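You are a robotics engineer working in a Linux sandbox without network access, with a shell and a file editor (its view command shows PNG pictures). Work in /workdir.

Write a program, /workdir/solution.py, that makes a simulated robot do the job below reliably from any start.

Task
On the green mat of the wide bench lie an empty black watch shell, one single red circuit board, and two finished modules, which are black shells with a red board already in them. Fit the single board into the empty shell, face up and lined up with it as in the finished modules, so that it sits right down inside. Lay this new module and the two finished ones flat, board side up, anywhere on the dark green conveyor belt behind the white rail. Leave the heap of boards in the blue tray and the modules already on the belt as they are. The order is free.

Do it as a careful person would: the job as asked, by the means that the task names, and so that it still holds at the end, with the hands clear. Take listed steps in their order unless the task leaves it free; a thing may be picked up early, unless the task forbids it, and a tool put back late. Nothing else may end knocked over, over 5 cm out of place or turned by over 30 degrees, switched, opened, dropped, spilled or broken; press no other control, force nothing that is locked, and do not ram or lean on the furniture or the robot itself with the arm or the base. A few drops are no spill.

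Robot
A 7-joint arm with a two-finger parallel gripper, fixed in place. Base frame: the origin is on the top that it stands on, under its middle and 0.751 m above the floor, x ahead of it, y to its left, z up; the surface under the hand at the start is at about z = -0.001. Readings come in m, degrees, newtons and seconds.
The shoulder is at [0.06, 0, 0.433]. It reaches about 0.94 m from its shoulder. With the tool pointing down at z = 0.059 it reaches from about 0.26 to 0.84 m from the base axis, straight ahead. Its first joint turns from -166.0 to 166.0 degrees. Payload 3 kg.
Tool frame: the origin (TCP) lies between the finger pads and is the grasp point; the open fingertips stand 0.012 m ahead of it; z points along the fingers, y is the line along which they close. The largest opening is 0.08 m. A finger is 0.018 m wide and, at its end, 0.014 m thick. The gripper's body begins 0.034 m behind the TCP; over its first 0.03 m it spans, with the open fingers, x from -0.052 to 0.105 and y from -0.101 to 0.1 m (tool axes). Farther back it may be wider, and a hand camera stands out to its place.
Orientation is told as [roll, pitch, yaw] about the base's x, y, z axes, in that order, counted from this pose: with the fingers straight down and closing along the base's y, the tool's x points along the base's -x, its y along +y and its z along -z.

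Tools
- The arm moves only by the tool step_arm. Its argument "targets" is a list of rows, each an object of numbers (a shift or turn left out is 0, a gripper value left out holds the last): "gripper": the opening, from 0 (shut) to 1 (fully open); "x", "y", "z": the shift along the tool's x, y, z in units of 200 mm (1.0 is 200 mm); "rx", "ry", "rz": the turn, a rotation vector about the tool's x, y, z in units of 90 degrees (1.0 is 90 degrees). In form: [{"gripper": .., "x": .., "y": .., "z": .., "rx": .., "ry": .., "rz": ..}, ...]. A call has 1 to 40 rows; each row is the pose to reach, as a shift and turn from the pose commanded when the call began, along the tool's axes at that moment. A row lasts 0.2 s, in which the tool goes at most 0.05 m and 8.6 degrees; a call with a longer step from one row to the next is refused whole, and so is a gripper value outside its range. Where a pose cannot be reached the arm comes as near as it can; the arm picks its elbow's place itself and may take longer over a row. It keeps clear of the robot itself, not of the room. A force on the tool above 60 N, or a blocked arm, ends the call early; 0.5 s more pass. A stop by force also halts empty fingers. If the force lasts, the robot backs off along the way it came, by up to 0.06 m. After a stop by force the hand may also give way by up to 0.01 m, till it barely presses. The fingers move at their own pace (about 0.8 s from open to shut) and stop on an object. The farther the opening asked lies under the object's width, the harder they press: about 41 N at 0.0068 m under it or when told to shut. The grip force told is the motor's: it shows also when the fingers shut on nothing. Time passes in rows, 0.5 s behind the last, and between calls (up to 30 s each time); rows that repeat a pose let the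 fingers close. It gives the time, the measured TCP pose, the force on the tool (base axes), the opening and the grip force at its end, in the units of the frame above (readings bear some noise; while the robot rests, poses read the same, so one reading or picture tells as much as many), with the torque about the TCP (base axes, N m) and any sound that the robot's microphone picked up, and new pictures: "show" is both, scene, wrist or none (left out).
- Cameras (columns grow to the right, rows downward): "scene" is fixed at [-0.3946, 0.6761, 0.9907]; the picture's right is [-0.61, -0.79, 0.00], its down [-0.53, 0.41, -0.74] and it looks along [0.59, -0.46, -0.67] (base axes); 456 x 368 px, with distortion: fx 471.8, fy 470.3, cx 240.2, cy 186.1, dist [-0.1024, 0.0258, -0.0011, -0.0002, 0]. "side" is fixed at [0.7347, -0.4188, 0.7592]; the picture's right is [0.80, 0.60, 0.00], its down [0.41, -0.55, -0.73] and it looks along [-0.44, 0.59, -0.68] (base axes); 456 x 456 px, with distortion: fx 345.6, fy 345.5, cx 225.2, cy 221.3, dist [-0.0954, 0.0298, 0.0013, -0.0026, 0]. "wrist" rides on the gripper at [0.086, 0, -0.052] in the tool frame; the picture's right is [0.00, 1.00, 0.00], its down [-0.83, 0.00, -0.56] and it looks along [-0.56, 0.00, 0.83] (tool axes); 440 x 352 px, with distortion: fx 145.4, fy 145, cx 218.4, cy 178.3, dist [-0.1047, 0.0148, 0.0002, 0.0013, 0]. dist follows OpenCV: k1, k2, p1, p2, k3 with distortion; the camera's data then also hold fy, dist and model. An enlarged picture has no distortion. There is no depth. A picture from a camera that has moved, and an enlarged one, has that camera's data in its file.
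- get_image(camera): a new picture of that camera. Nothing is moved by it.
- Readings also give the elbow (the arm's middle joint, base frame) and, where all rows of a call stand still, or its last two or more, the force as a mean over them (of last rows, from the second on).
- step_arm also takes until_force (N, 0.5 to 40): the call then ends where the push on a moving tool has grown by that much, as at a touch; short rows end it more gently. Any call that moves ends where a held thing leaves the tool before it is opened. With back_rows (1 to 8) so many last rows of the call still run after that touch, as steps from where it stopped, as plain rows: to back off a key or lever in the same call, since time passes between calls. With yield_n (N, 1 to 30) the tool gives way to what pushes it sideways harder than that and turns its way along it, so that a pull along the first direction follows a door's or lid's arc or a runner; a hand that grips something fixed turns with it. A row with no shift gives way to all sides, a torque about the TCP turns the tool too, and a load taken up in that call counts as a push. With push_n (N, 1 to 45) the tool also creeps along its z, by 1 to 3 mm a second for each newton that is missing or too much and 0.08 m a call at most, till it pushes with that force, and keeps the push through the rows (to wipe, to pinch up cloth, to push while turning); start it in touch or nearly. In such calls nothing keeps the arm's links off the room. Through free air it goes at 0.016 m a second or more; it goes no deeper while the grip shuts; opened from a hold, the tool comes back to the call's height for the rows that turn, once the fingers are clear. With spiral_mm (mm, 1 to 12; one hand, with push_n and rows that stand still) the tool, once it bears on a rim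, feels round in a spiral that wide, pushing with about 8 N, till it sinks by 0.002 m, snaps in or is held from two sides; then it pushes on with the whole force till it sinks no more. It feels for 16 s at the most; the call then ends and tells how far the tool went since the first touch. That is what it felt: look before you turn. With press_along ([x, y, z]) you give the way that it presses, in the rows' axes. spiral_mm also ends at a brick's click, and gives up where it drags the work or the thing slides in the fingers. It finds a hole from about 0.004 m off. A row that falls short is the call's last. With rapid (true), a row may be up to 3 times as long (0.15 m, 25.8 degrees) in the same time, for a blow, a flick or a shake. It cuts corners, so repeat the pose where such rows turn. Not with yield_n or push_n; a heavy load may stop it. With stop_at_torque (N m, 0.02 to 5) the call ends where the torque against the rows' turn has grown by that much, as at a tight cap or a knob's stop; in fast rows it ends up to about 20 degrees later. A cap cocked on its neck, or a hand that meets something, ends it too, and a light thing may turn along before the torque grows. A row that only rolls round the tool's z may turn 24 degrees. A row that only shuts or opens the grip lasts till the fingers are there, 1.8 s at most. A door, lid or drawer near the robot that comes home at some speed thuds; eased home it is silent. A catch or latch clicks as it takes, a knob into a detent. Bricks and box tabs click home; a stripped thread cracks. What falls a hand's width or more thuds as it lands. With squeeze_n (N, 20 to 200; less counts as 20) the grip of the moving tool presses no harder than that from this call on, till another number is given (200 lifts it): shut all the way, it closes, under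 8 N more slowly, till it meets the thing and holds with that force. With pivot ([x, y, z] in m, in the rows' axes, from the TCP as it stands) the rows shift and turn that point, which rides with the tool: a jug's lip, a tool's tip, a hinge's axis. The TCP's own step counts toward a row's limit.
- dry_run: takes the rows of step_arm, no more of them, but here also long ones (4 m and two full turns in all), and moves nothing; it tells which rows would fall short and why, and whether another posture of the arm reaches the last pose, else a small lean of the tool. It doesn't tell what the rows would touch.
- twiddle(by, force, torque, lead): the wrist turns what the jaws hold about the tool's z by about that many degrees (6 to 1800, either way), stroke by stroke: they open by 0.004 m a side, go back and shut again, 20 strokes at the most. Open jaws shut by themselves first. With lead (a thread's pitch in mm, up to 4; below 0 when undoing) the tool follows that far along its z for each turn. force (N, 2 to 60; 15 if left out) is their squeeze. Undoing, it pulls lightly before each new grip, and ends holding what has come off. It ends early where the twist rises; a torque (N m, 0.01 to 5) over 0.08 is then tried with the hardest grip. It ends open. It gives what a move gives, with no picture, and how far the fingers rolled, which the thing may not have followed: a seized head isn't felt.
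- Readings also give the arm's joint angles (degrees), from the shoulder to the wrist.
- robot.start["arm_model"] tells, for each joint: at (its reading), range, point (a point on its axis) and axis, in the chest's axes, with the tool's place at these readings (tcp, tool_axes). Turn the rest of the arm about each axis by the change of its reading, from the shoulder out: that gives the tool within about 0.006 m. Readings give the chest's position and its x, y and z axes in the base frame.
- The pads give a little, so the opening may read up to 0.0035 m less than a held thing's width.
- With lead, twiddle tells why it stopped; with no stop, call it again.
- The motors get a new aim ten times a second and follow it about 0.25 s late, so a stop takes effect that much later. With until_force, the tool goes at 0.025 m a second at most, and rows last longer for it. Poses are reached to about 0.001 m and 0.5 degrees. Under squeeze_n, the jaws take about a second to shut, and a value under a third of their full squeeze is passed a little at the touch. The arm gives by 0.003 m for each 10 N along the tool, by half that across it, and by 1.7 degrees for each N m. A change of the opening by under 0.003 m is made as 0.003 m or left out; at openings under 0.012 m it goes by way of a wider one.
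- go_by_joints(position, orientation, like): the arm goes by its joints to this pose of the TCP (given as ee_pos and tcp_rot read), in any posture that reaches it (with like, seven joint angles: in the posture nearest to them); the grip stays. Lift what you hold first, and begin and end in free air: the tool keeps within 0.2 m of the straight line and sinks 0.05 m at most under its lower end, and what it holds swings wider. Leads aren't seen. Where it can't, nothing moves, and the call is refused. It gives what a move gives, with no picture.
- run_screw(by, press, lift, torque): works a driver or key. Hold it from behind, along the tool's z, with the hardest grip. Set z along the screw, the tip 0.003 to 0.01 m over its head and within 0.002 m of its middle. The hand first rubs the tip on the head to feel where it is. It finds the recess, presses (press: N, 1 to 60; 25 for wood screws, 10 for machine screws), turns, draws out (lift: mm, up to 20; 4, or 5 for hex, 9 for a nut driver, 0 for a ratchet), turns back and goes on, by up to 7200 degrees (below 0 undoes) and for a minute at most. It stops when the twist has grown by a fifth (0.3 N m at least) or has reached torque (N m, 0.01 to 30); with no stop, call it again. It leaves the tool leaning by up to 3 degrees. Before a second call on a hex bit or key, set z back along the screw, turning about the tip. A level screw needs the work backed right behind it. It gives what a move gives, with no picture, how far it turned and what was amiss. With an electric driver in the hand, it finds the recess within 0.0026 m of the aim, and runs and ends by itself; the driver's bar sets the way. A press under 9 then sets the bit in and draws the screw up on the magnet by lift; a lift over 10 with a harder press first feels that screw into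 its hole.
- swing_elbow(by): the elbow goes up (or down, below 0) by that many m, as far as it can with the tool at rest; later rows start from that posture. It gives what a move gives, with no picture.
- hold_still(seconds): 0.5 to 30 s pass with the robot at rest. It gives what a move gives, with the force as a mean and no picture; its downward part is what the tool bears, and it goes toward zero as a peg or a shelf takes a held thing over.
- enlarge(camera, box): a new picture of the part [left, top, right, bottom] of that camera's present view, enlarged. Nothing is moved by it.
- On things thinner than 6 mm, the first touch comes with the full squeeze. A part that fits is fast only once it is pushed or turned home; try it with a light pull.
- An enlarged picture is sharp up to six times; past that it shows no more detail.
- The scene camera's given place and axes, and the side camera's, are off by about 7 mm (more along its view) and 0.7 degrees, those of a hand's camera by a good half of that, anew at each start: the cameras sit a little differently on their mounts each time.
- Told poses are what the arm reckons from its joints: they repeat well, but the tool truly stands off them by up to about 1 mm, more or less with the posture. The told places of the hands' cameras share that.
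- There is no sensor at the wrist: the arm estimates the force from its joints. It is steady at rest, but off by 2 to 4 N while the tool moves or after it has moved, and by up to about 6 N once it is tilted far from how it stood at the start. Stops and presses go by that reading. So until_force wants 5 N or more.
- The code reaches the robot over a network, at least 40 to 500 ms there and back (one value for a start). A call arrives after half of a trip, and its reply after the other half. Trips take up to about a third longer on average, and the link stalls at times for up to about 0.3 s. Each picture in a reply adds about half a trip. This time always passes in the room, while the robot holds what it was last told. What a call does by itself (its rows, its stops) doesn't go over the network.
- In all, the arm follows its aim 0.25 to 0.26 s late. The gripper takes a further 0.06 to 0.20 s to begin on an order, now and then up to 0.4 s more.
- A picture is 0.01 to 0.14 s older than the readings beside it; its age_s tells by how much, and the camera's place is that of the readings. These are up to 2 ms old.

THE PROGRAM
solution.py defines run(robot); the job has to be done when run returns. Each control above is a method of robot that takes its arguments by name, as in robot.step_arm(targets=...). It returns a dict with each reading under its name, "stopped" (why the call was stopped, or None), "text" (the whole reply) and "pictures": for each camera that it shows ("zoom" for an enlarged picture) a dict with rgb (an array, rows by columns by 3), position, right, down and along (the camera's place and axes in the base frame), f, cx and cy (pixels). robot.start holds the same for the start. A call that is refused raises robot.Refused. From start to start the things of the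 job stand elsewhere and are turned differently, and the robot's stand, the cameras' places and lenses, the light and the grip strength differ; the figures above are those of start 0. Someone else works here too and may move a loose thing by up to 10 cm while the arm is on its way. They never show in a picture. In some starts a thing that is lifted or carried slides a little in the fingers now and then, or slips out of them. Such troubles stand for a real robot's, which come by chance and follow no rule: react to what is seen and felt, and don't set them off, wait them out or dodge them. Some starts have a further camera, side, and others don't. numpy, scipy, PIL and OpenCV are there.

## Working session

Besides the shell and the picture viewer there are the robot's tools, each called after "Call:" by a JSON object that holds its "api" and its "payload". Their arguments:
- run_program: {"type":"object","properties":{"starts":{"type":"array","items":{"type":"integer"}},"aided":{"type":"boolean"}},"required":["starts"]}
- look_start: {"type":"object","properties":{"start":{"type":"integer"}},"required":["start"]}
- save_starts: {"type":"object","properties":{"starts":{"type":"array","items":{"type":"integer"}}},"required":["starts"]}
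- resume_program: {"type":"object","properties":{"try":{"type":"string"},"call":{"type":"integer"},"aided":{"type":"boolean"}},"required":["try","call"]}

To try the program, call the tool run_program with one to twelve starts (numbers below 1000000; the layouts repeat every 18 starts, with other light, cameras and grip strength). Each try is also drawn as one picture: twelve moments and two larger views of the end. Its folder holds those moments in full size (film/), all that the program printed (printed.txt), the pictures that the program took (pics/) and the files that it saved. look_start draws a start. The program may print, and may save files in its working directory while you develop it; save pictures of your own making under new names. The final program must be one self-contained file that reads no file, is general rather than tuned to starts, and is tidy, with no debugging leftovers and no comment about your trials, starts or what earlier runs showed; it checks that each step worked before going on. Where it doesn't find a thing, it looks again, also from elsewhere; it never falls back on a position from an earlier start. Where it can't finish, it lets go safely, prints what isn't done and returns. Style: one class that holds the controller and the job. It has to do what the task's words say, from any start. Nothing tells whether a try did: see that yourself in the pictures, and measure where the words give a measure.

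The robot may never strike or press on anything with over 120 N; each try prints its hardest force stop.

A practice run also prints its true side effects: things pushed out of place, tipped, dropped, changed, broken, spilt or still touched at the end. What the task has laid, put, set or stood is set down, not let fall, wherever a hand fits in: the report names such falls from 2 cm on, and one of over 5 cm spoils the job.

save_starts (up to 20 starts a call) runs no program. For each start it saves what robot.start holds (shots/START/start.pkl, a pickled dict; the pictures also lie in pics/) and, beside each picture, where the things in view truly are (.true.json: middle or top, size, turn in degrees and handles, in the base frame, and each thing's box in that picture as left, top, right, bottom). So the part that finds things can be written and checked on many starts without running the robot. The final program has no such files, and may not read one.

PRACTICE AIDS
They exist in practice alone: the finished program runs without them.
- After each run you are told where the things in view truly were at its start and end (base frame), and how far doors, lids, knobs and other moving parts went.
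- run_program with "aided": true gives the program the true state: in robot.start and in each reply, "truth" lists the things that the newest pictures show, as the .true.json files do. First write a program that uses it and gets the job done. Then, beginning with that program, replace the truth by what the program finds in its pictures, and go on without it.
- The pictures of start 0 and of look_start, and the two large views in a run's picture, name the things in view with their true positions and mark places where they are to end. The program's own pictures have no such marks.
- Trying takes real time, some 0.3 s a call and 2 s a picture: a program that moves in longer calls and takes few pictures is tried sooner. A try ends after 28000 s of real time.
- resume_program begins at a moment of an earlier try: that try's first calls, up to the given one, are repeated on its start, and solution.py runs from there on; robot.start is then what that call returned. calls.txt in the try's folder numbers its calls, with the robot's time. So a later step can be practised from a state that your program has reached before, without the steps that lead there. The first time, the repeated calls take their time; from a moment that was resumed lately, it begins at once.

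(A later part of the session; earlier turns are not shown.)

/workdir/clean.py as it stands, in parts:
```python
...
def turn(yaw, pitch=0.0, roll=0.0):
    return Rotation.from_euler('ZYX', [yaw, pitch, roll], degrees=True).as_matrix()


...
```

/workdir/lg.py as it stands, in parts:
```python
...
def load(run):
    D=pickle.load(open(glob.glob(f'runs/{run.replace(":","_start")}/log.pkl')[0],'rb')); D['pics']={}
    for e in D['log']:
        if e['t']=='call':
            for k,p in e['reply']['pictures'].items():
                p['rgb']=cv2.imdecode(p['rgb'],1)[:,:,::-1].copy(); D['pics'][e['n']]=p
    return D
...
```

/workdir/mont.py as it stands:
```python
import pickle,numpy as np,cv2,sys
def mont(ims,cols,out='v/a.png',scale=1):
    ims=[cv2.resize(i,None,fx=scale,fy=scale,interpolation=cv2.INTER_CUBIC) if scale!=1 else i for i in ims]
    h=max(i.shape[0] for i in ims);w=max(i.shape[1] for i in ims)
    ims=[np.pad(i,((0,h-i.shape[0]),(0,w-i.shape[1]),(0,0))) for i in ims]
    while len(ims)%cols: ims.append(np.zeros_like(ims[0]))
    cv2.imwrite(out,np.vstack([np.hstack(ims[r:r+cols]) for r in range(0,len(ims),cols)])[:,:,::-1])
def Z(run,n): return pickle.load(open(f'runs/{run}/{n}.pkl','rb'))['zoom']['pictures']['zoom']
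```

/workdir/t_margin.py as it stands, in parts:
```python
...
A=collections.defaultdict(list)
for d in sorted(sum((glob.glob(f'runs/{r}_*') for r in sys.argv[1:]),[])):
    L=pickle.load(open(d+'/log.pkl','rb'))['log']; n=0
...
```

Call:
{"api": "resume_program", "payload": {"try": "034_start117", "call": 222, "aided": true}}

```text
start 117: the program ran to its end; ended at 397 s after 17 calls; force stops 0; side effects: none; picture: runs/035_start117/film.png
truly, at the start (base frame, m): wet-glued red circuit board middle [0.311, -0.396, -0.003], turned 179.0 degrees; work shell top [0.469, -0.512, -0.003], turned 163.0 degrees; black watch shell middle [0.469, -0.512, -0.003], turned 163.0 degrees; green conveyor belt middle [0.365, -0.785, -0.046], turned 179.0 degrees; wet-glued watch module middle [0.478, -0.378, -0.003], turned 165.0 degrees; cured watch module middle [0.29, -0.158, -0.003], turned -169.0 degrees; heaped red circuit board middle [0.702, -0.254, 0.044], turned 170.0 degrees; heaped red circuit board middle [0.726, -0.243, 0.065], turned -167.0 degrees; heaped red circuit board middle [0.697, -0.269, 0.06], turned 161.0 degrees; heaped red circuit board middle [0.72, -0.25, 0.042], turned 115.0 degrees; heaped red circuit board middle [0.721, -0.272, 0.071], turned -130.0 degrees; heaped red circuit board middle [0.712, -0.271, 0.07], turned -122.0 degrees; heaped red circuit board middle [0.734, -0.264, 0.055], turned -34.0 degrees; heaped red circuit board middle [0.779, -0.243, 0.05], turned 84.0 degrees; heaped red circuit board middle [0.722, -0.279, 0.046], turned -67.0 degrees; heaped red circuit board middle [0.742, -0.264, 0.045], turned -88.0 degrees
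truly, at the end (base frame, m): wet-glued red circuit board middle [0.389, -0.659, -0.005], turned -1.0 degrees; work shell top [0.375, -0.666, -0.007], turned -1.0 degrees; black watch shell middle [0.375, -0.666, -0.007], turned -1.0 degrees; green conveyor belt middle [0.365, -0.785, -0.046], turned 179.0 degrees; wet-glued watch module middle [0.276, -0.658, -0.007], turned -2.0 degrees; cured watch module middle [0.219, -0.654, -0.007], turned -95.0 degrees; bonded red circuit board middle [0.226, -0.668, -0.005], turned -95.0 degrees; fitted red circuit board middle [0.145, -0.636, -0.005], turned 47.0 degrees; black watch module middle [0.141, -0.65, -0.007], turned 47.0 degrees; wet-glued red circuit board middle [0.289, -0.651, -0.005], turned -2.0 degrees; black watch module middle [0.126, -0.867, -0.007], turned -5.0 degrees; fitted red circuit board middle [0.139, -0.876, -0.005], turned -5.0 degrees; black watch module middle [0.223, -0.679, 0.399], turned -103.0 degrees; black phone middle [0.134, -0.677, 0.399], turned 175.0 degrees; black watch module middle [0.284, -0.638, 0.399], turned 166.0 degrees; fitted red circuit board middle [0.272, -0.627, 0.401], turned 166.0 degrees
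truly, parts that move: press lever turns from 0 (shut) to 88 (open) degrees: -0 at the start, -0 to -0 on the way, -0 at the end; slide table of the press slides from 0 (shut) to 75 (open) mm: 0 at the start, 0 to 0 on the way, 0 at the end; ram of the press slides from 0 (shut) to 41 (open) mm: 0 at the start, 0 to 0 on the way, 0 at the end
_force: [0.1, 1.1, 2.1]
moment: [-0.1, 0.11, -0.18]
opening: 0.0158
finger_force: 25.7
joint angles: [-79.2, 67.2, 1.5, 78.3, -1.2, 34.6, 6.3]
elbow: [0.1229, -0.3171, 0.4791]
joints allow a turn about the tool's z of: [130.0, -240.0]
chest position: [-0.0, -0.0001, 0.4331]
chest axes: [[1.0, 0.0, 0.0], [0.0, 1.0, 0.0], [0.0, 0.0, 1.0]]
stopped in row 3: the force on the tool changed by as much as was asked; the commanded pose now lies on the row's line, as far along as the tool got
[]
held None None None None None None None [([0.207, -0.648, -0.007], -92.0, 0), ([0.214, -0.661, -0.004], -92.0, 1)]
open [0.2075, -0.6808, 0.0028] [0.5, -0.2, -83.8] 0.0257 0.2 [0.4, 1.9, 2.4] None None [([0.211, -0.647, -0.006], -93.0, 1), ([0.218, -0.661, -0.004], -93.0, 1)]
 None None None None None None None [([0.211, -0.647, -0.006], -93.0, 1), ([0.218, -0.661, -0.004], -93.0, 1)]
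rise [0.2068, -0.6803, 0.0304] [0.5, -0.2, -83.8] 0.0257 0.0 [0.8, 0.5, -0.3] None None [([0.211, -0.647, 0.021], -92.0, 3), ([0.218, -0.66, 0.024], -92.0, 3)]
 None None None None None None None [([0.211, -0.647, 0.021], -92.0, 3), ([0.218, -0.661, 0.024], -92.0, 3)]
open [0.207, -0.6804, 0.0303] [0.5, -0.2, -83.8] 0.0399 0.0 [0.9, 0.4, -0.5] None None [([0.218, -0.646, 0.021], -92.0, 3), ([0.225, -0.66, 0.023], -92.0, 3)]
 None None None None None None None [([0.218, -0.646, 0.021], -92.0, 3), ([0.225, -0.66, 0.023], -92.0, 3)]
wait [0.207, -0.6804, 0.0304] [0.5, -0.2, -83.8] 0.0399 0.2 [0.6, 0.6, -0.4] None None [([0.218, -0.646, 0.021], -93.0, 3), ([0.225, -0.66, 0.023], -93.0, 3)]
 None None None None None None None [([0.218, -0.646, 0.021], -93.0, 3), ([0.225, -0.66, 0.023], -93.0, 3)]
wait [0.207, -0.6804, 0.0304] [0.5, -0.2, -83.8] 0.0399 0.1 [0.5, 0.8, -0.1] None None [([0.219, -0.654, -0.007], -95.0, 0), ([0.226, -0.668, -0.005], -95.0, 0)]
 None None None None None None None [([0.219, -0.654, -0.007], -95.0, 0), ([0.226, -0.668, -0.005], -95.0, 0)]
wait [0.207, -0.6804, 0.0304] [0.5, -0.2, -83.8] 0.0399 0.0 [0.5, 0.4, -0.2] None None [([0.219, -0.654, -0.007], -95.0, 0), ([0.226, -0.668, -0.005], -95.0, 0)]
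 None None None None None None None [([0.219, -0.654, -0.007], -95.0, 0), ([0.226, -0.668, -0.005], -95.0, 0)]
wait [0.207, -0.6804, 0.0304] [0.5, -0.2, -83.8] 0.0399 0.0 [0.7, 0.5, 0.1] None None [([0.219, -0.654, -0.007], -95.0, 0), ([0.226, -0.668, -0.005], -95.0, 0)]
 None None None None None None None [([0.219, -0.654, -0.007], -95.0, 0), ([0.226, -0.668, -0.005], -95.0, 0)]
```

```bash
cd /workdir && python - <<'E'
import cv2,glob
from mont import mont
ims=[]
fs=sorted(glob.glob('runs/035_start117/pics/*_zoom.png'))[-10:]
for f in [fs[k] for k in (0,1,2,3,4,9)]:
    im=cv2.imread(f)[:,:,::-1].copy(); cv2.putText(im,f[-12:-9],(4,20),0,.7,(255,255,0),2); ims.append(im)
mont(ims,3)
E
```

```text
(no output)
```

View /workdir/v/a.png

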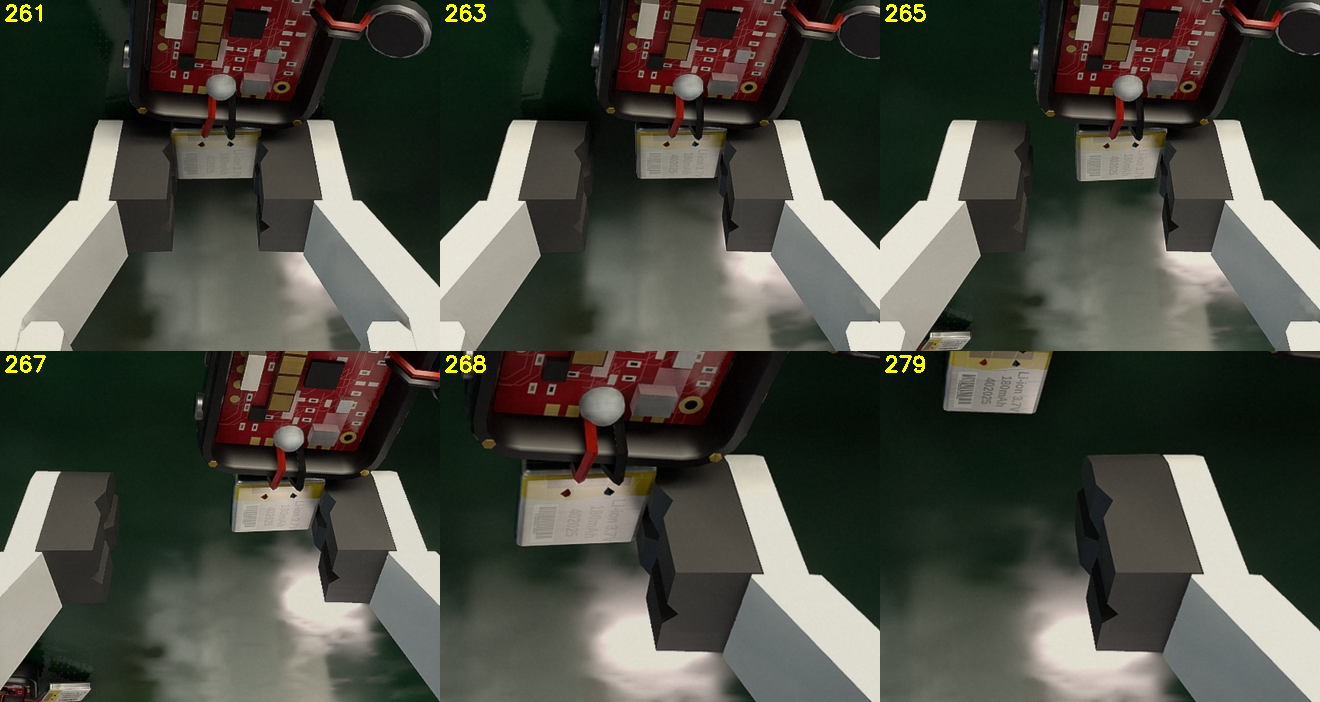

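```bash
cd /workdir && cat > x1.py <<'E'

def run(robot):
    def show(tag, r):
        T=[t for t in r.get('truth',[]) if t['name'] in('cured watch module',)]
        print(tag, r.get('ee_pos'), r.get('tcp_rot'), r.get('opening'), r.get('finger_force'), r.get('wrist_force'), r.get('heard'), r.get('stopped'), [(t['centre'],t['yaw'],t['tilt']) for t in T])
        return T and T[0]['centre'][2]>-0.005
    def peek(tag):
        return show(tag, robot.enlarge(camera='wrist', box=[160,190,280,286]))
    def test(tag):
        up=show(tag+' test', robot.step_arm(targets=[{'z':-0.025}]))
        robot.step_arm(targets=[{'z':0.025}])
        print('   ->',tag,'STUCK' if up else 'free')
        return up
    peek('held')
    op=lambda w: robot.step_arm(targets=[{'gripper':w/0.08}]*2, squeeze_n=25)
    show('open', op(.026)); test('plain')
    show('shut', op(0)); show('open', op(.026))
    if not test('reshut'): return
    for ax,a in (('ry',-8),('rx',8),('rx',-8)):
        show(ax, robot.step_arm(targets=[{ax:a/90,'z':-0.01}]*2))
        show('back', robot.step_arm(targets=[{ax:-a/90,'z':0.01}]*2))
        if not test(ax+str(a)): break
    show('shut', op(0)); show('open', op(.026)); test('again')
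E
cat clean.py x1.py > solution.py
```

```text
(no output)
```

Call:
{"api": "resume_program", "payload": {"try": "034_start117", "call": 222, "aided": true}}

```text
start 117: the program ran to its end; ended at 362 s after 8 calls; force stops 0; side effects: none; picture: runs/036_start117/film.png
truly, at the start (base frame, m): wet-glued red circuit board middle [0.311, -0.396, -0.003], turned 179.0 degrees; work shell top [0.469, -0.512, -0.003], turned 163.0 degrees; black watch shell middle [0.469, -0.512, -0.003], turned 163.0 degrees; green conveyor belt middle [0.365, -0.785, -0.046], turned 179.0 degrees; wet-glued watch module middle [0.478, -0.378, -0.003], turned 165.0 degrees; cured watch module middle [0.29, -0.158, -0.003], turned -169.0 degrees; heaped red circuit board middle [0.702, -0.254, 0.044], turned 170.0 degrees; heaped red circuit board middle [0.726, -0.243, 0.065], turned -167.0 degrees; heaped red circuit board middle [0.697, -0.269, 0.06], turned 161.0 degrees; heaped red circuit board middle [0.72, -0.25, 0.042], turned 115.0 degrees; heaped red circuit board middle [0.721, -0.272, 0.071], turned -130.0 degrees; heaped red circuit board middle [0.712, -0.271, 0.07], turned -122.0 degrees; heaped red circuit board middle [0.734, -0.264, 0.055], turned -34.0 degrees; heaped red circuit board middle [0.779, -0.243, 0.05], turned 84.0 degrees; heaped red circuit board middle [0.722, -0.279, 0.046], turned -67.0 degrees; heaped red circuit board middle [0.742, -0.264, 0.045], turned -88.0 degrees
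truly, at the end (base frame, m): wet-glued red circuit board middle [0.389, -0.659, -0.005], turned -1.0 degrees; work shell top [0.375, -0.666, -0.007], turned -1.0 degrees; black watch shell middle [0.375, -0.666, -0.007], turned -1.0 degrees; green conveyor belt middle [0.365, -0.785, -0.046], turned 179.0 degrees; wet-glued watch module middle [0.276, -0.658, -0.007], turned -2.0 degrees; cured watch module middle [0.201, -0.648, -0.007], turned -91.0 degrees; bonded red circuit board middle [0.209, -0.661, -0.005], turned -91.0 degrees; fitted red circuit board middle [0.145, -0.636, -0.005], turned 47.0 degrees; black watch module middle [0.141, -0.65, -0.007], turned 47.0 degrees; wet-glued red circuit board middle [0.289, -0.651, -0.005], turned -2.0 degrees; black watch module middle [0.126, -0.867, -0.007], turned -5.0 degrees; fitted red circuit board middle [0.139, -0.876, -0.005], turned -5.0 degrees; black watch module middle [-0.132, -0.868, -0.007], turned 129.0 degrees; fitted red circuit board middle [-0.146, -0.862, -0.005], turned 129.0 degrees; black watch module middle [0.223, -0.679, 0.399], turned -103.0 degrees; black phone middle [0.134, -0.677, 0.399], turned 175.0 degrees
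held None None None None None None None [([0.207, -0.648, -0.007], -92.0, 0)]
open [0.2071, -0.6808, 0.0026] [0.5, -0.2, -83.8] 0.0257 0.2 [-0.2, 1.6, 1.1] None None [([0.211, -0.647, -0.007], -93.0, 1)]
plain test [0.2073, -0.6805, 0.0076] [0.5, -0.3, -83.8] 0.0257 0.1 [-1.1, -0.4, -0.1] None None [([0.211, -0.647, -0.002], -93.0, 3)]
   -> plain STUCK
shut [0.2073, -0.6806, 0.0024] [0.5, -0.2, -83.8] 0.0158 25.8 [0.6, 1.3, 1.3] None None [([0.206, -0.647, -0.007], -91.0, 0)]
open [0.2073, -0.6806, 0.0025] [0.5, -0.2, -83.8] 0.0257 0.1 [-0.2, 1.5, 0.8] None None [([0.201, -0.648, -0.007], -91.0, 0)]
reshut test [0.2073, -0.6804, 0.0075] [0.5, -0.2, -83.8] 0.0257 0.1 [1.1, 1.6, 0.7] None None [([0.201, -0.648, -0.007], -91.0, 0)]
   -> reshut free
```

```bash
cd /workdir && cat > t_cling.py <<'E'
from lg import *
import clean as C
for d in sorted(sum((glob.glob(f'runs/{r}_*') for r in sys.argv[1:]),[])):
    L=[e for e in pickle.load(open(d+'/log.pkl','rb'))['log'] if e['t']=='call' and 'ee_pos' in e['reply']]; s=''
    for a,b,c in zip(L,L[1:],L[2:]):
        ra,rb,rc=a['reply'],b['reply'],c['reply']
        if ra['finger_force']>5 and ra['opening']>.01 and rb['opening']>ra['opening']+.005:
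            def near(r):
                T=[t for t in r.get('truth',[]) if t['name'] in('wet-glued red circuit board','bonded red circuit board') and np.linalg.norm(np.subtract(t['centre'],ra['ee_pos'])[:2])<.035]
                return np.array(T[0]['centre']) if T else np.full(3,np.nan)
            o=(near(rb)-near(ra))@C.turn(ra['tcp_rot'][2])*1000; up=(near(rc)-near(rb))[2]*1000
            s+=' | %s w%.0f y%+.0f up%.0f'%('ins' if 'insert' in b['ctx'] else 'set',ra['opening']*1000,o[1],up)
    print(d[5:].replace('_start',':'),s)
E
python t_cling.py 023 028 029 030 031 033
```

```text
023:30  | ins w16 y+0 up0 | set w32 y+0 up0 | set w32 y+0 up0 | set w32 y+0 up0
023:35  | ins w16 y+0 up0 | set w32 y+0 up0 | set w32 y+0 up0 | set w32 y+0 up0
023:58  | ins w16 y+0 up0 | set w32 y+0 up0 | set w32 y+0 up0 | set w32 y+0 up0
023:59  | ins w16 y+1 up0 | set w32 y+0 up0 | set w32 y+0 up0 | set w32 y-1 up0
023:62  | ins w16 y+0 up0 | set w32 y+0 up0 | set w32 y+0 up0
023:69  | ins w16 y+0 up0 | set w32 y+0 up0 | set w32 y+0 up0 | set w32 y+0 up0
023:70  | ins w15 y+0 up0 | set w32 y+0 up0 | set w32 y+0 up0 | set w31 y+0 up0
023:74  | ins w16 y-1 up0 | set w32 y-1 up0 | set w32 y+0 up0 | set w32 y+0 up0
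028:13  | ins w16 y+0 up0 | set w16 y+0 up0 | set w16 y+0 up0 | set w16 y+0 up0
028:3  | ins w16 y+0 up0 | set w16 y+1 up0 | set w16 y+0 up0 | set w16 y+0 up0
028:35  | ins w16 y+0 up0 | set w16 y+1 up0 | set w16 y+0 up0
028:4  | ins w16 y-0 up0 | set w16 y+0 up0 | set w16 y+4 up0 | set w16 y+0 up0
028:59  | ins w16 y+0 up0 | set w16 y+0 up0 | set w16 y+0 up0 | set w16 y+1 up0
028:62  | ins w16 y+0 up0 | set w16 y-1 up0 | set w16 y+0 up0 | set w16 y+0 up0
029:11  | ins w16 y+0 up0 | set w16 y-1 up0 | set w16 y+0 up0 | set w32 y+0 up0 | set w16 y+1 up0
029:13  | ins w16 y+1 up0 | set w16 y+0 up0 | set w16 y+1 up0 | set w32 y+0 up0 | set w16 y+1 up0
029:24  | ins w16 y+0 up0 | set w16 y+0 up0 | set w16 y+0 up0 | set w32 y+0 up0 | set w16 y+0 up0
029:35  | ins w16 y+0 up0 | set w16 y+1 up0 | set w16 y+0 up0 | set w32 y+0 up0 | set w16 y+0 up0
029:59  | ins w16 y+1 up0 | set w16 y-1 up0 | set w16 y-1 up0 | set w32 y+0 up0 | set w16 y+4 up0
029:70  | ins w16 y-1 up0 | set w16 y+0 up0 | set w16 y-1 up0 | set w16 y+0 up0
030:75  | ins w16 y-0 up0 | set w16 y+0 up0 | set w16 y+0 up0 | set w32 y+0 up0 | set w16 y+0 up0
030:76  | ins w16 y+0 up0 | set w16 y+0 up0 | set w16 y-1 up0 | set w16 y+0 up0
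030:77  | ins w16 y+1 up0 | set w16 y+0 up0 | set w16 y+0 up0 | set w32 y+0 up0 | set w16 y-1 up0
030:79  | ins w16 y+0 up0 | set w16 y-1 up0 | set w16 y+0 up0 | set w32 y+0 up0 | set w16 y+0 up0
030:81  | ins w16 y+0 up0 | set w16 y+0 up0 | set w16 y+1 up0 | set w32 y+0 up0 | set w16 y-0 up0
030:82  | ins w16 y+0 up0 | set w16 y+0 up0 | set w16 y+4 up0 | set w32 y+0 up0 | set w16 y+0 up0
030:83  | ins w16 y+1 up0 | set w16 y+0 up0 | set w16 y+1 up0 | set w32 y-0 up0 | set w32 y+0 up0
030:85  | ins w16 y-1 up0 | set w16 y-4 up0 | set w16 y+1 up0 | set w32 y+0 up0 | set w32 y+0 up0
031:77  | ins w16 y+0 up0 | set w16 y-1 up0 | set w16 y+0 up0 | set w32 y+0 up0 | set w16 y+1 up0
031:82  | ins w16 y+0 up0 | set w16 y-0 up0 | set w16 y+0 up0 | set w32 y+0 up0 | set w16 y+0 up0
031:83  | set w16 y-1 up0 | set w32 y+0 up0 | set w16 y+0 up0 | ins w16 y+1 up0 | set w16 y+0 up0
031:85  | ins w16 y-1 up0 | set w16 y+0 up0 | set w16 y-4 up0 | set w32 y-1 up0 | set w16 y-4 up0
033:100  | ins w16 y+0 up0 | set w16 y+4 up0 | set w16 y-0 up0 | set w32 y+0 up0 | set w16 y+0 up0
033:105  | ins w16 y-1 up0 | set w16 y+0 up0 | set w16 y+0 up0 | set w32 y+0 up0 | set w16 y-1 up0
033:108  | ins w16 y+0 up0 | set w16 y+1 up0 | set w16 y+0 up0 | set w16 y+1 up0 | set w16 y+0 up0 | set w16 y+1 up0 | set w16 y-0 up0 | set w16 y+0 up0
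033:110  | ins w16 y+0 up0 | set w16 y+0 up0 | set w16 y+0 up0 | set w32 y+0 up0 | set w16 y+0 up0
```

```bash
cd /workdir && cat > x1.py <<'E'

def run(robot):
    def show(tag, r):
        T=[t for t in r.get('truth',[]) if t['name'] in('cured watch module',)]
        print(tag, r.get('time'), r.get('ee_pos'), r.get('tcp_rot'), r.get('opening'), r.get('wrist_force'), r.get('heard'), [(t['centre'],t['yaw'],t['tilt']) for t in T])
        return T and T[0]['centre'][2]>-0.005
    def test(tag):
        up=show(tag+' test', robot.step_arm(targets=[{'z':-0.03}]))
        robot.step_arm(targets=[{'z':0.03}])
        print('   ->',tag,'STUCK' if up else 'free')
        return up
    op=lambda w: robot.step_arm(targets=[{'gripper':w/0.08}]*2, squeeze_n=25)
    show('open', op(.026))
    show('down', robot.step_arm(targets=[{'z':0.01*k} for k in range(1,6)], until_force=6))
    test('down')
    robot.step_arm(targets=[{'z':-0.007}])
    for k in range(8):
        show('shut', op(0)); show('open', op(.026)); test('again')
E
cat clean.py x1.py > solution.py
```

```text
(no output)
```

Call:
{"api": "resume_program", "payload": {"try": "034_start117", "call": 222, "aided": true}}

```text
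start 117: the program ran to its end; ended at 397 s after 37 calls; force stops 0; side effects: none; picture: runs/037_start117/film.png
truly, at the start (base frame, m): wet-glued red circuit board middle [0.311, -0.396, -0.003], turned 179.0 degrees; work shell top [0.469, -0.512, -0.003], turned 163.0 degrees; black watch shell middle [0.469, -0.512, -0.003], turned 163.0 degrees; green conveyor belt middle [0.365, -0.785, -0.046], turned 179.0 degrees; wet-glued watch module middle [0.478, -0.378, -0.003], turned 165.0 degrees; cured watch module middle [0.29, -0.158, -0.003], turned -169.0 degrees; heaped red circuit board middle [0.702, -0.254, 0.044], turned 170.0 degrees; heaped red circuit board middle [0.726, -0.243, 0.065], turned -167.0 degrees; heaped red circuit board middle [0.697, -0.269, 0.06], turned 161.0 degrees; heaped red circuit board middle [0.72, -0.25, 0.042], turned 115.0 degrees; heaped red circuit board middle [0.721, -0.272, 0.071], turned -130.0 degrees; heaped red circuit board middle [0.712, -0.271, 0.07], turned -122.0 degrees; heaped red circuit board middle [0.734, -0.264, 0.055], turned -34.0 degrees; heaped red circuit board middle [0.779, -0.243, 0.05], turned 84.0 degrees; heaped red circuit board middle [0.722, -0.279, 0.046], turned -67.0 degrees; heaped red circuit board middle [0.742, -0.264, 0.045], turned -88.0 degrees
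truly, at the end (base frame, m): wet-glued red circuit board middle [0.389, -0.659, -0.005], turned -1.0 degrees; work shell top [0.375, -0.666, -0.007], turned -1.0 degrees; black watch shell middle [0.375, -0.666, -0.007], turned -1.0 degrees; green conveyor belt middle [0.365, -0.785, -0.046], turned 179.0 degrees; wet-glued watch module middle [0.276, -0.658, -0.007], turned -2.0 degrees; cured watch module middle [0.201, -0.647, -0.007], turned -92.0 degrees; bonded red circuit board middle [0.208, -0.661, -0.005], turned -92.0 degrees; fitted red circuit board middle [0.145, -0.636, -0.005], turned 47.0 degrees; black watch module middle [0.141, -0.65, -0.007], turned 47.0 degrees; wet-glued red circuit board middle [0.289, -0.651, -0.005], turned -2.0 degrees; black watch module middle [0.126, -0.867, -0.007], turned -5.0 degrees; fitted red circuit board middle [0.139, -0.876, -0.005], turned -5.0 degrees; black watch module middle [-0.132, -0.868, -0.007], turned 129.0 degrees; fitted red circuit board middle [-0.146, -0.862, -0.005], turned 129.0 degrees; black watch module middle [0.223, -0.679, 0.399], turned -103.0 degrees; black phone middle [0.134, -0.677, 0.399], turned 175.0 degrees
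2.0, 0)]
again test 368.1 [0.2074, -0.6803, 0.0085] [0.5, -0.2, -83.8] 0.0257 [-0.4, 0.2, 0.3] None [([0.207, -0.647, -0.007], -92.0, 0)]
   -> again free
shut 370.4 [0.2072, -0.6799, 0.0028] [0.5, -0.2, -83.8] 0.0158 [-1.5, -0.2, 2.0] None [([0.207, -0.647, -0.007], -92.0, 0)]
open 371.8 [0.2073, -0.6799, 0.0028] [0.5, -0.2, -83.8] 0.0257 [-1.5, -0.3, 2.2] None [([0.207, -0.647, -0.007], -92.0, 0)]
again test 372.8 [0.2074, -0.6804, 0.0086] [0.5, -0.2, -83.8] 0.0257 [0.0, -1.0, 0.5] None [([0.207, -0.647, -0.007], -92.0, 0)]
   -> again free
shut 375.1 [0.2076, -0.6804, 0.0024] [0.5, -0.2, -83.8] 0.0158 [1.5, 1.6, 3.2] None [([0.207, -0.647, -0.007], -92.0, 0)]
open 376.5 [0.2075, -0.6804, 0.0024] [0.5, -0.2, -83.8] 0.0257 [1.2, 1.5, 3.2] None [([0.202, -0.647, -0.007], -91.0, 0)]
again test 377.5 [0.2076, -0.6804, 0.009] [0.5, -0.3, -83.8] 0.0257 [-0.6, 0.6, 1.7] None [([0.202, -0.647, -0.007], -91.0, 0)]
   -> again free
shut 379.8 [0.2075, -0.6803, 0.0031] [0.5, -0.2, -83.8] 0.0158 [-0.8, -0.4, 0.2] None [([0.207, -0.647, -0.007], -93.0, 0)]
open 381.1 [0.2075, -0.6802, 0.0023] [0.5, -0.2, -83.8] 0.0257 [-0.5, 0.7, 0.7] None [([0.207, -0.647, -0.007], -93.0, 0)]
again test 382.2 [0.207, -0.6803, 0.0087] [0.5, -0.2, -83.8] 0.0257 [-1.1, 1.1, 0.0] None [([0.207, -0.647, -0.007], -93.0, 0)]
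   -> again free
shut 384.5 [0.207, -0.6803, 0.0028] [0.5, -0.2, -83.8] 0.0158 [-1.6, 1.9, 0.5] None [([0.207, -0.647, -0.007], -93.0, 0)]
open 385.9 [0.207, -0.6803, 0.0028] [0.5, -0.2, -83.8] 0.0257 [-1.4, 1.9, 0.6] None [([0.207, -0.647, -0.007], -93.0, 0)]
again test 386.8 [0.2073, -0.6802, 0.008] [0.5, -0.2, -83.8] 0.0257 [0.1, 1.8, -0.2] None [([0.207, -0.647, -0.007], -93.0, 0)]
   -> again free
shut 389.1 [0.2072, -0.6799, 0.0022] [0.5, -0.2, -83.8] 0.0158 [0.3, -0.1, 2.5] None [([0.206, -0.647, -0.007], -92.0, 0)]
open 390.5 [0.2072, -0.68, 0.0025] [0.5, -0.2, -83.8] 0.0257 [-1.4, 0.6, 2.7] None [([0.201, -0.648, -0.007], -91.0, 0)]
again test 391.5 [0.2074, -0.6808, 0.0092] [0.5, -0.3, -83.8] 0.0257 [0.8, 1.9, 0.2] None [([0.201, -0.648, -0.007], -91.0, 0)]
   -> again free
shut 394.0 [0.2069, -0.6803, 0.0023] [0.5, -0.2, -83.8] 0.0158 [0.2, 0.3, -0.7] None [([0.207, -0.647, -0.007], -93.0, 0)]
open 395.3 [0.2069, -0.6802, 0.0022] [0.5, -0.2, -83.8] 0.0257 [0.4, 0.4, -0.6] None [([0.201, -0.647, -0.007], -92.0, 0)]
again test 396.4 [0.2071, -0.6806, 0.0091] [0.5, -0.3, -83.8] 0.0257 [-1.0, 1.1, 0.1] None [([0.201, -0.647, -0.007], -92.0, 0)]
   -> again free
```

```bash
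cd /workdir && ls && ls runs | tail -20 && head -40 runs/037_start117/printed.txt; cat x1.py; cat build.sh
```

```text
adjpics.pkl
arm.py
ba.py
base.py
bench.py
build.sh
clean.py
ed.py
exp1.py
exp2.py
exp3.py
exp4.py
extra.py
final_034.py
geo.py
good1.py
inhand.pkl
kind.pkl
lg.py
mk_replay.py
mont.py
old1.py
pics
pics.py
rect.py
runs
shots
solution.py
src
src_030
src_shellgrip
start0
t_bare.py
t_chart.py
t_cling.py
t_cons.py
t_conv.py
t_end.py
t_fit.py
t_force.py
t_grip.py
t_ground.py
t_id.py
t_inhand.py
t_inshell.py
t_kind.py
t_land.py
t_map.py
t_margin.py
t_press.py
t_rail.py
t_red.py
t_refit.py
t_ring.py
t_settle.py
t_slide.py
t_slip.py
t_surv.py
t_take.py
t_tmp.py
t_wet.py
tools_show.py
tr.py
trail.py
tv.py
v
x1.py
zs.py
032_start111
033_start100
033_start105
033_start108
033_start110
034_start112
034_start113
034_start114
034_start115
034_start116
034_start117
034_start118
034_start119
034_start120
034_start121
034_start122
034_start123
035_start117
036_start117
037_start117
open 355.2 [0.2075, -0.6808, 0.0027] [0.5, -0.2, -83.8] 0.0257 [0.2, 0.3, 0.4] None [([0.211, -0.647, -0.006], -93.0, 1)]
down 356.5 [0.2074, -0.6805, 0.0011] [0.5, -0.2, -83.8] 0.0257 [-0.2, 1.2, 1.3] None [([0.211, -0.647, -0.007], -93.0, 0)]
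down test 357.4 [0.2066, -0.6806, 0.0076] [0.5, -0.3, -83.8] 0.0257 [0.8, 0.8, -0.6] None [([0.211, -0.647, -0.007], -94.0, 0)]
   -> down free
shut 360.8 [0.2075, -0.6802, 0.0022] [0.5, -0.2, -83.8] 0.0162 [-0.9, 0.5, 0.7] None [([0.207, -0.647, -0.006], -94.0, 1)]
open 362.1 [0.2075, -0.6802, 0.0021] [0.5, -0.2, -83.8] 0.0261 [-0.6, 0.7, 0.6] None [([0.207, -0.647, -0.007], -94.0, 0)]
again test 363.1 [0.2074, -0.6801, 0.0081] [0.5, -0.2, -83.8] 0.0261 [0.8, -0.3, 0.5] None [([0.207, -0.647, -0.007], -94.0, 0)]
   -> again free
shut 365.7 [0.2077, -0.6807, 0.0025] [0.5, -0.2, -83.8] 0.0158 [0.4, 0.2, -0.3] None [([0.207, -0.647, -0.007], -92.0, 0)]
open 367.1 [0.2077, -0.6807, 0.0025] [0.5, -0.2, -83.8] 0.0257 [0.3, 0.3, -0.2] None [([0.207, -0.647, -0.007], -92.0, 0)]
again test 368.1 [0.2074, -0.6803, 0.0085] [0.5, -0.2, -83.8] 0.0257 [-0.4, 0.2, 0.3] None [([0.207, -0.647, -0.007], -92.0, 0)]
   -> again free
shut 370.4 [0.2072, -0.6799, 0.0028] [0.5, -0.2, -83.8] 0.0158 [-1.5, -0.2, 2.0] None [([0.207, -0.647, -0.007], -92.0, 0)]
open 371.8 [0.2073, -0.6799, 0.0028] [0.5, -0.2, -83.8] 0.0257 [-1.5, -0.3, 2.2] None [([0.207, -0.647, -0.007], -92.0, 0)]
again test 372.8 [0.2074, -0.6804, 0.0086] [0.5, -0.2, -83.8] 0.0257 [0.0, -1.0, 0.5] None [([0.207, -0.647, -0.007], -92.0, 0)]
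   -> again free
shut 375.1 [0.2076, -0.6804, 0.0024] [0.5, -0.2, -83.8] 0.0158 [1.5, 1.6, 3.2] None [([0.207, -0.647, -0.007], -92.0, 0)]
open 376.5 [0.2075, -0.6804, 0.0024] [0.5, -0.2, -83.8] 0.0257 [1.2, 1.5, 3.2] None [([0.202, -0.647, -0.007], -91.0, 0)]
again test 377.5 [0.2076, -0.6804, 0.009] [0.5, -0.3, -83.8] 0.0257 [-0.6, 0.6, 1.7] None [([0.202, -0.647, -0.007], -91.0, 0)]
   -> again free
shut 379.8 [0.2075, -0.6803, 0.0031] [0.5, -0.2, -83.8] 0.0158 [-0.8, -0.4, 0.2] None [([0.207, -0.647, -0.007], -93.0, 0)]
open 381.1 [0.2075, -0.6802, 0.0023] [0.5, -0.2, -83.8] 0.0257 [-0.5, 0.7, 0.7] None [([0.207, -0.647, -0.007], -93.0, 0)]
again test 382.2 [0.207, -0.6803, 0.0087] [0.5, -0.2, -83.8] 0.0257 [-1.1, 1.1, 0.0] None [([0.207, -0.647, -0.007], -93.0, 0)]
   -> again free
shut 384.5 [0.207, -0.6803, 0.0028] [0.5, -0.2, -83.8] 0.0158 [-1.6, 1.9, 0.5] None [([0.207, -0.647, -0.007], -93.0, 0)]
open 385.9 [0.207, -0.6803, 0.0028] [0.5, -0.2, -83.8] 0.0257 [-1.4, 1.9, 0.6] None [([0.207, -0.647, -0.007], -93.0, 0)]
again test 386.8 [0.2073, -0.6802, 0.008] [0.5, -0.2, -83.8] 0.0257 [0.1, 1.8, -0.2] None [([0.207, -0.647, -0.007], -93.0, 0)]
   -> again free
shut 389.1 [0.2072, -0.6799, 0.0022] [0.5, -0.2, -83.8] 0.0158 [0.3, -0.1, 2.5] None [([0.206, -0.647, -0.007], -92.0, 0)]
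open 390.5 [0.2072, -0.68, 0.0025] [0.5, -0.2, -83.8] 0.0257 [-1.4, 0.6, 2.7] None [([0.201, -0.648, -0.007], -91.0, 0)]
again test 391.5 [0.2074, -0.6808, 0.0092] [0.5, -0.3, -83.8] 0.0257 [0.8, 1.9, 0.2] None [([0.201, -0.648, -0.007], -91.0, 0)]
   -> again free
shut 394.0 [0.2069, -0.6803, 0.0023] [0.5, -0.2, -83.8] 0.0158 [0.2, 0.3, -0.7] None [([0.207, -0.647, -0.007], -93.0, 0)]
open 395.3 [0.2069, -0.6802, 0.0022] [0.5, -0.2, -83.8] 0.0257 [0.4, 0.4, -0.6] None [([0.201, -0.647, -0.007], -92.0, 0)]
again test 396.4 [0.2071, -0.6806, 0.0091] [0.5, -0.3, -83.8] 0.0257 [-1.0, 1.1, 0.1] None [([0.201, -0.647, -0.007], -92.0, 0)]
   -> again free

def run(robot):
    def show(tag, r):
        T=[t for t in r.get('truth',[]) if t['name'] in('cured watch module',)]
        print(tag, r.get('time'), r.get('ee_pos'), r.get('tcp_rot'), r.get('opening'), r.get('wrist_force'), r.get('heard'), [(t['centre'],t['yaw'],t['tilt']) for t in T])
        return T and T[0]['centre'][2]>-0.005
    def test(tag):
        up=show(tag+' test', robot.step_arm(targets=[{'z':-0.03}]))
        robot.step_arm(targets=[{'z':0.03}])
        print('   ->',tag,'STUCK' if up else 'free')
        return up
    op=lambda w: robot.step_arm(targets=[{'gripper':w/0.08}]*2, squeeze_n=25)
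    show('open', op(.026))
    show('down', robot.step_arm(targets=[{'z':0.01*k} for k in range(1,6)], until_force=6))
    test('down')
    robot.step_arm(targets=[{'z':-0.007}])
    for k in range(8):
        show('shut', op(0)); show('open', op(.026)); test('again')
#!/bin/sh
cd /workdir
cat src/a_vision.py src/b_bench.py src/c_job.py > clean.py
if [ "$1" = final ]; then cp clean.py solution.py; else cat clean.py src/z_dev.py $1 > solution.py; fi
python -c "import solution"
```

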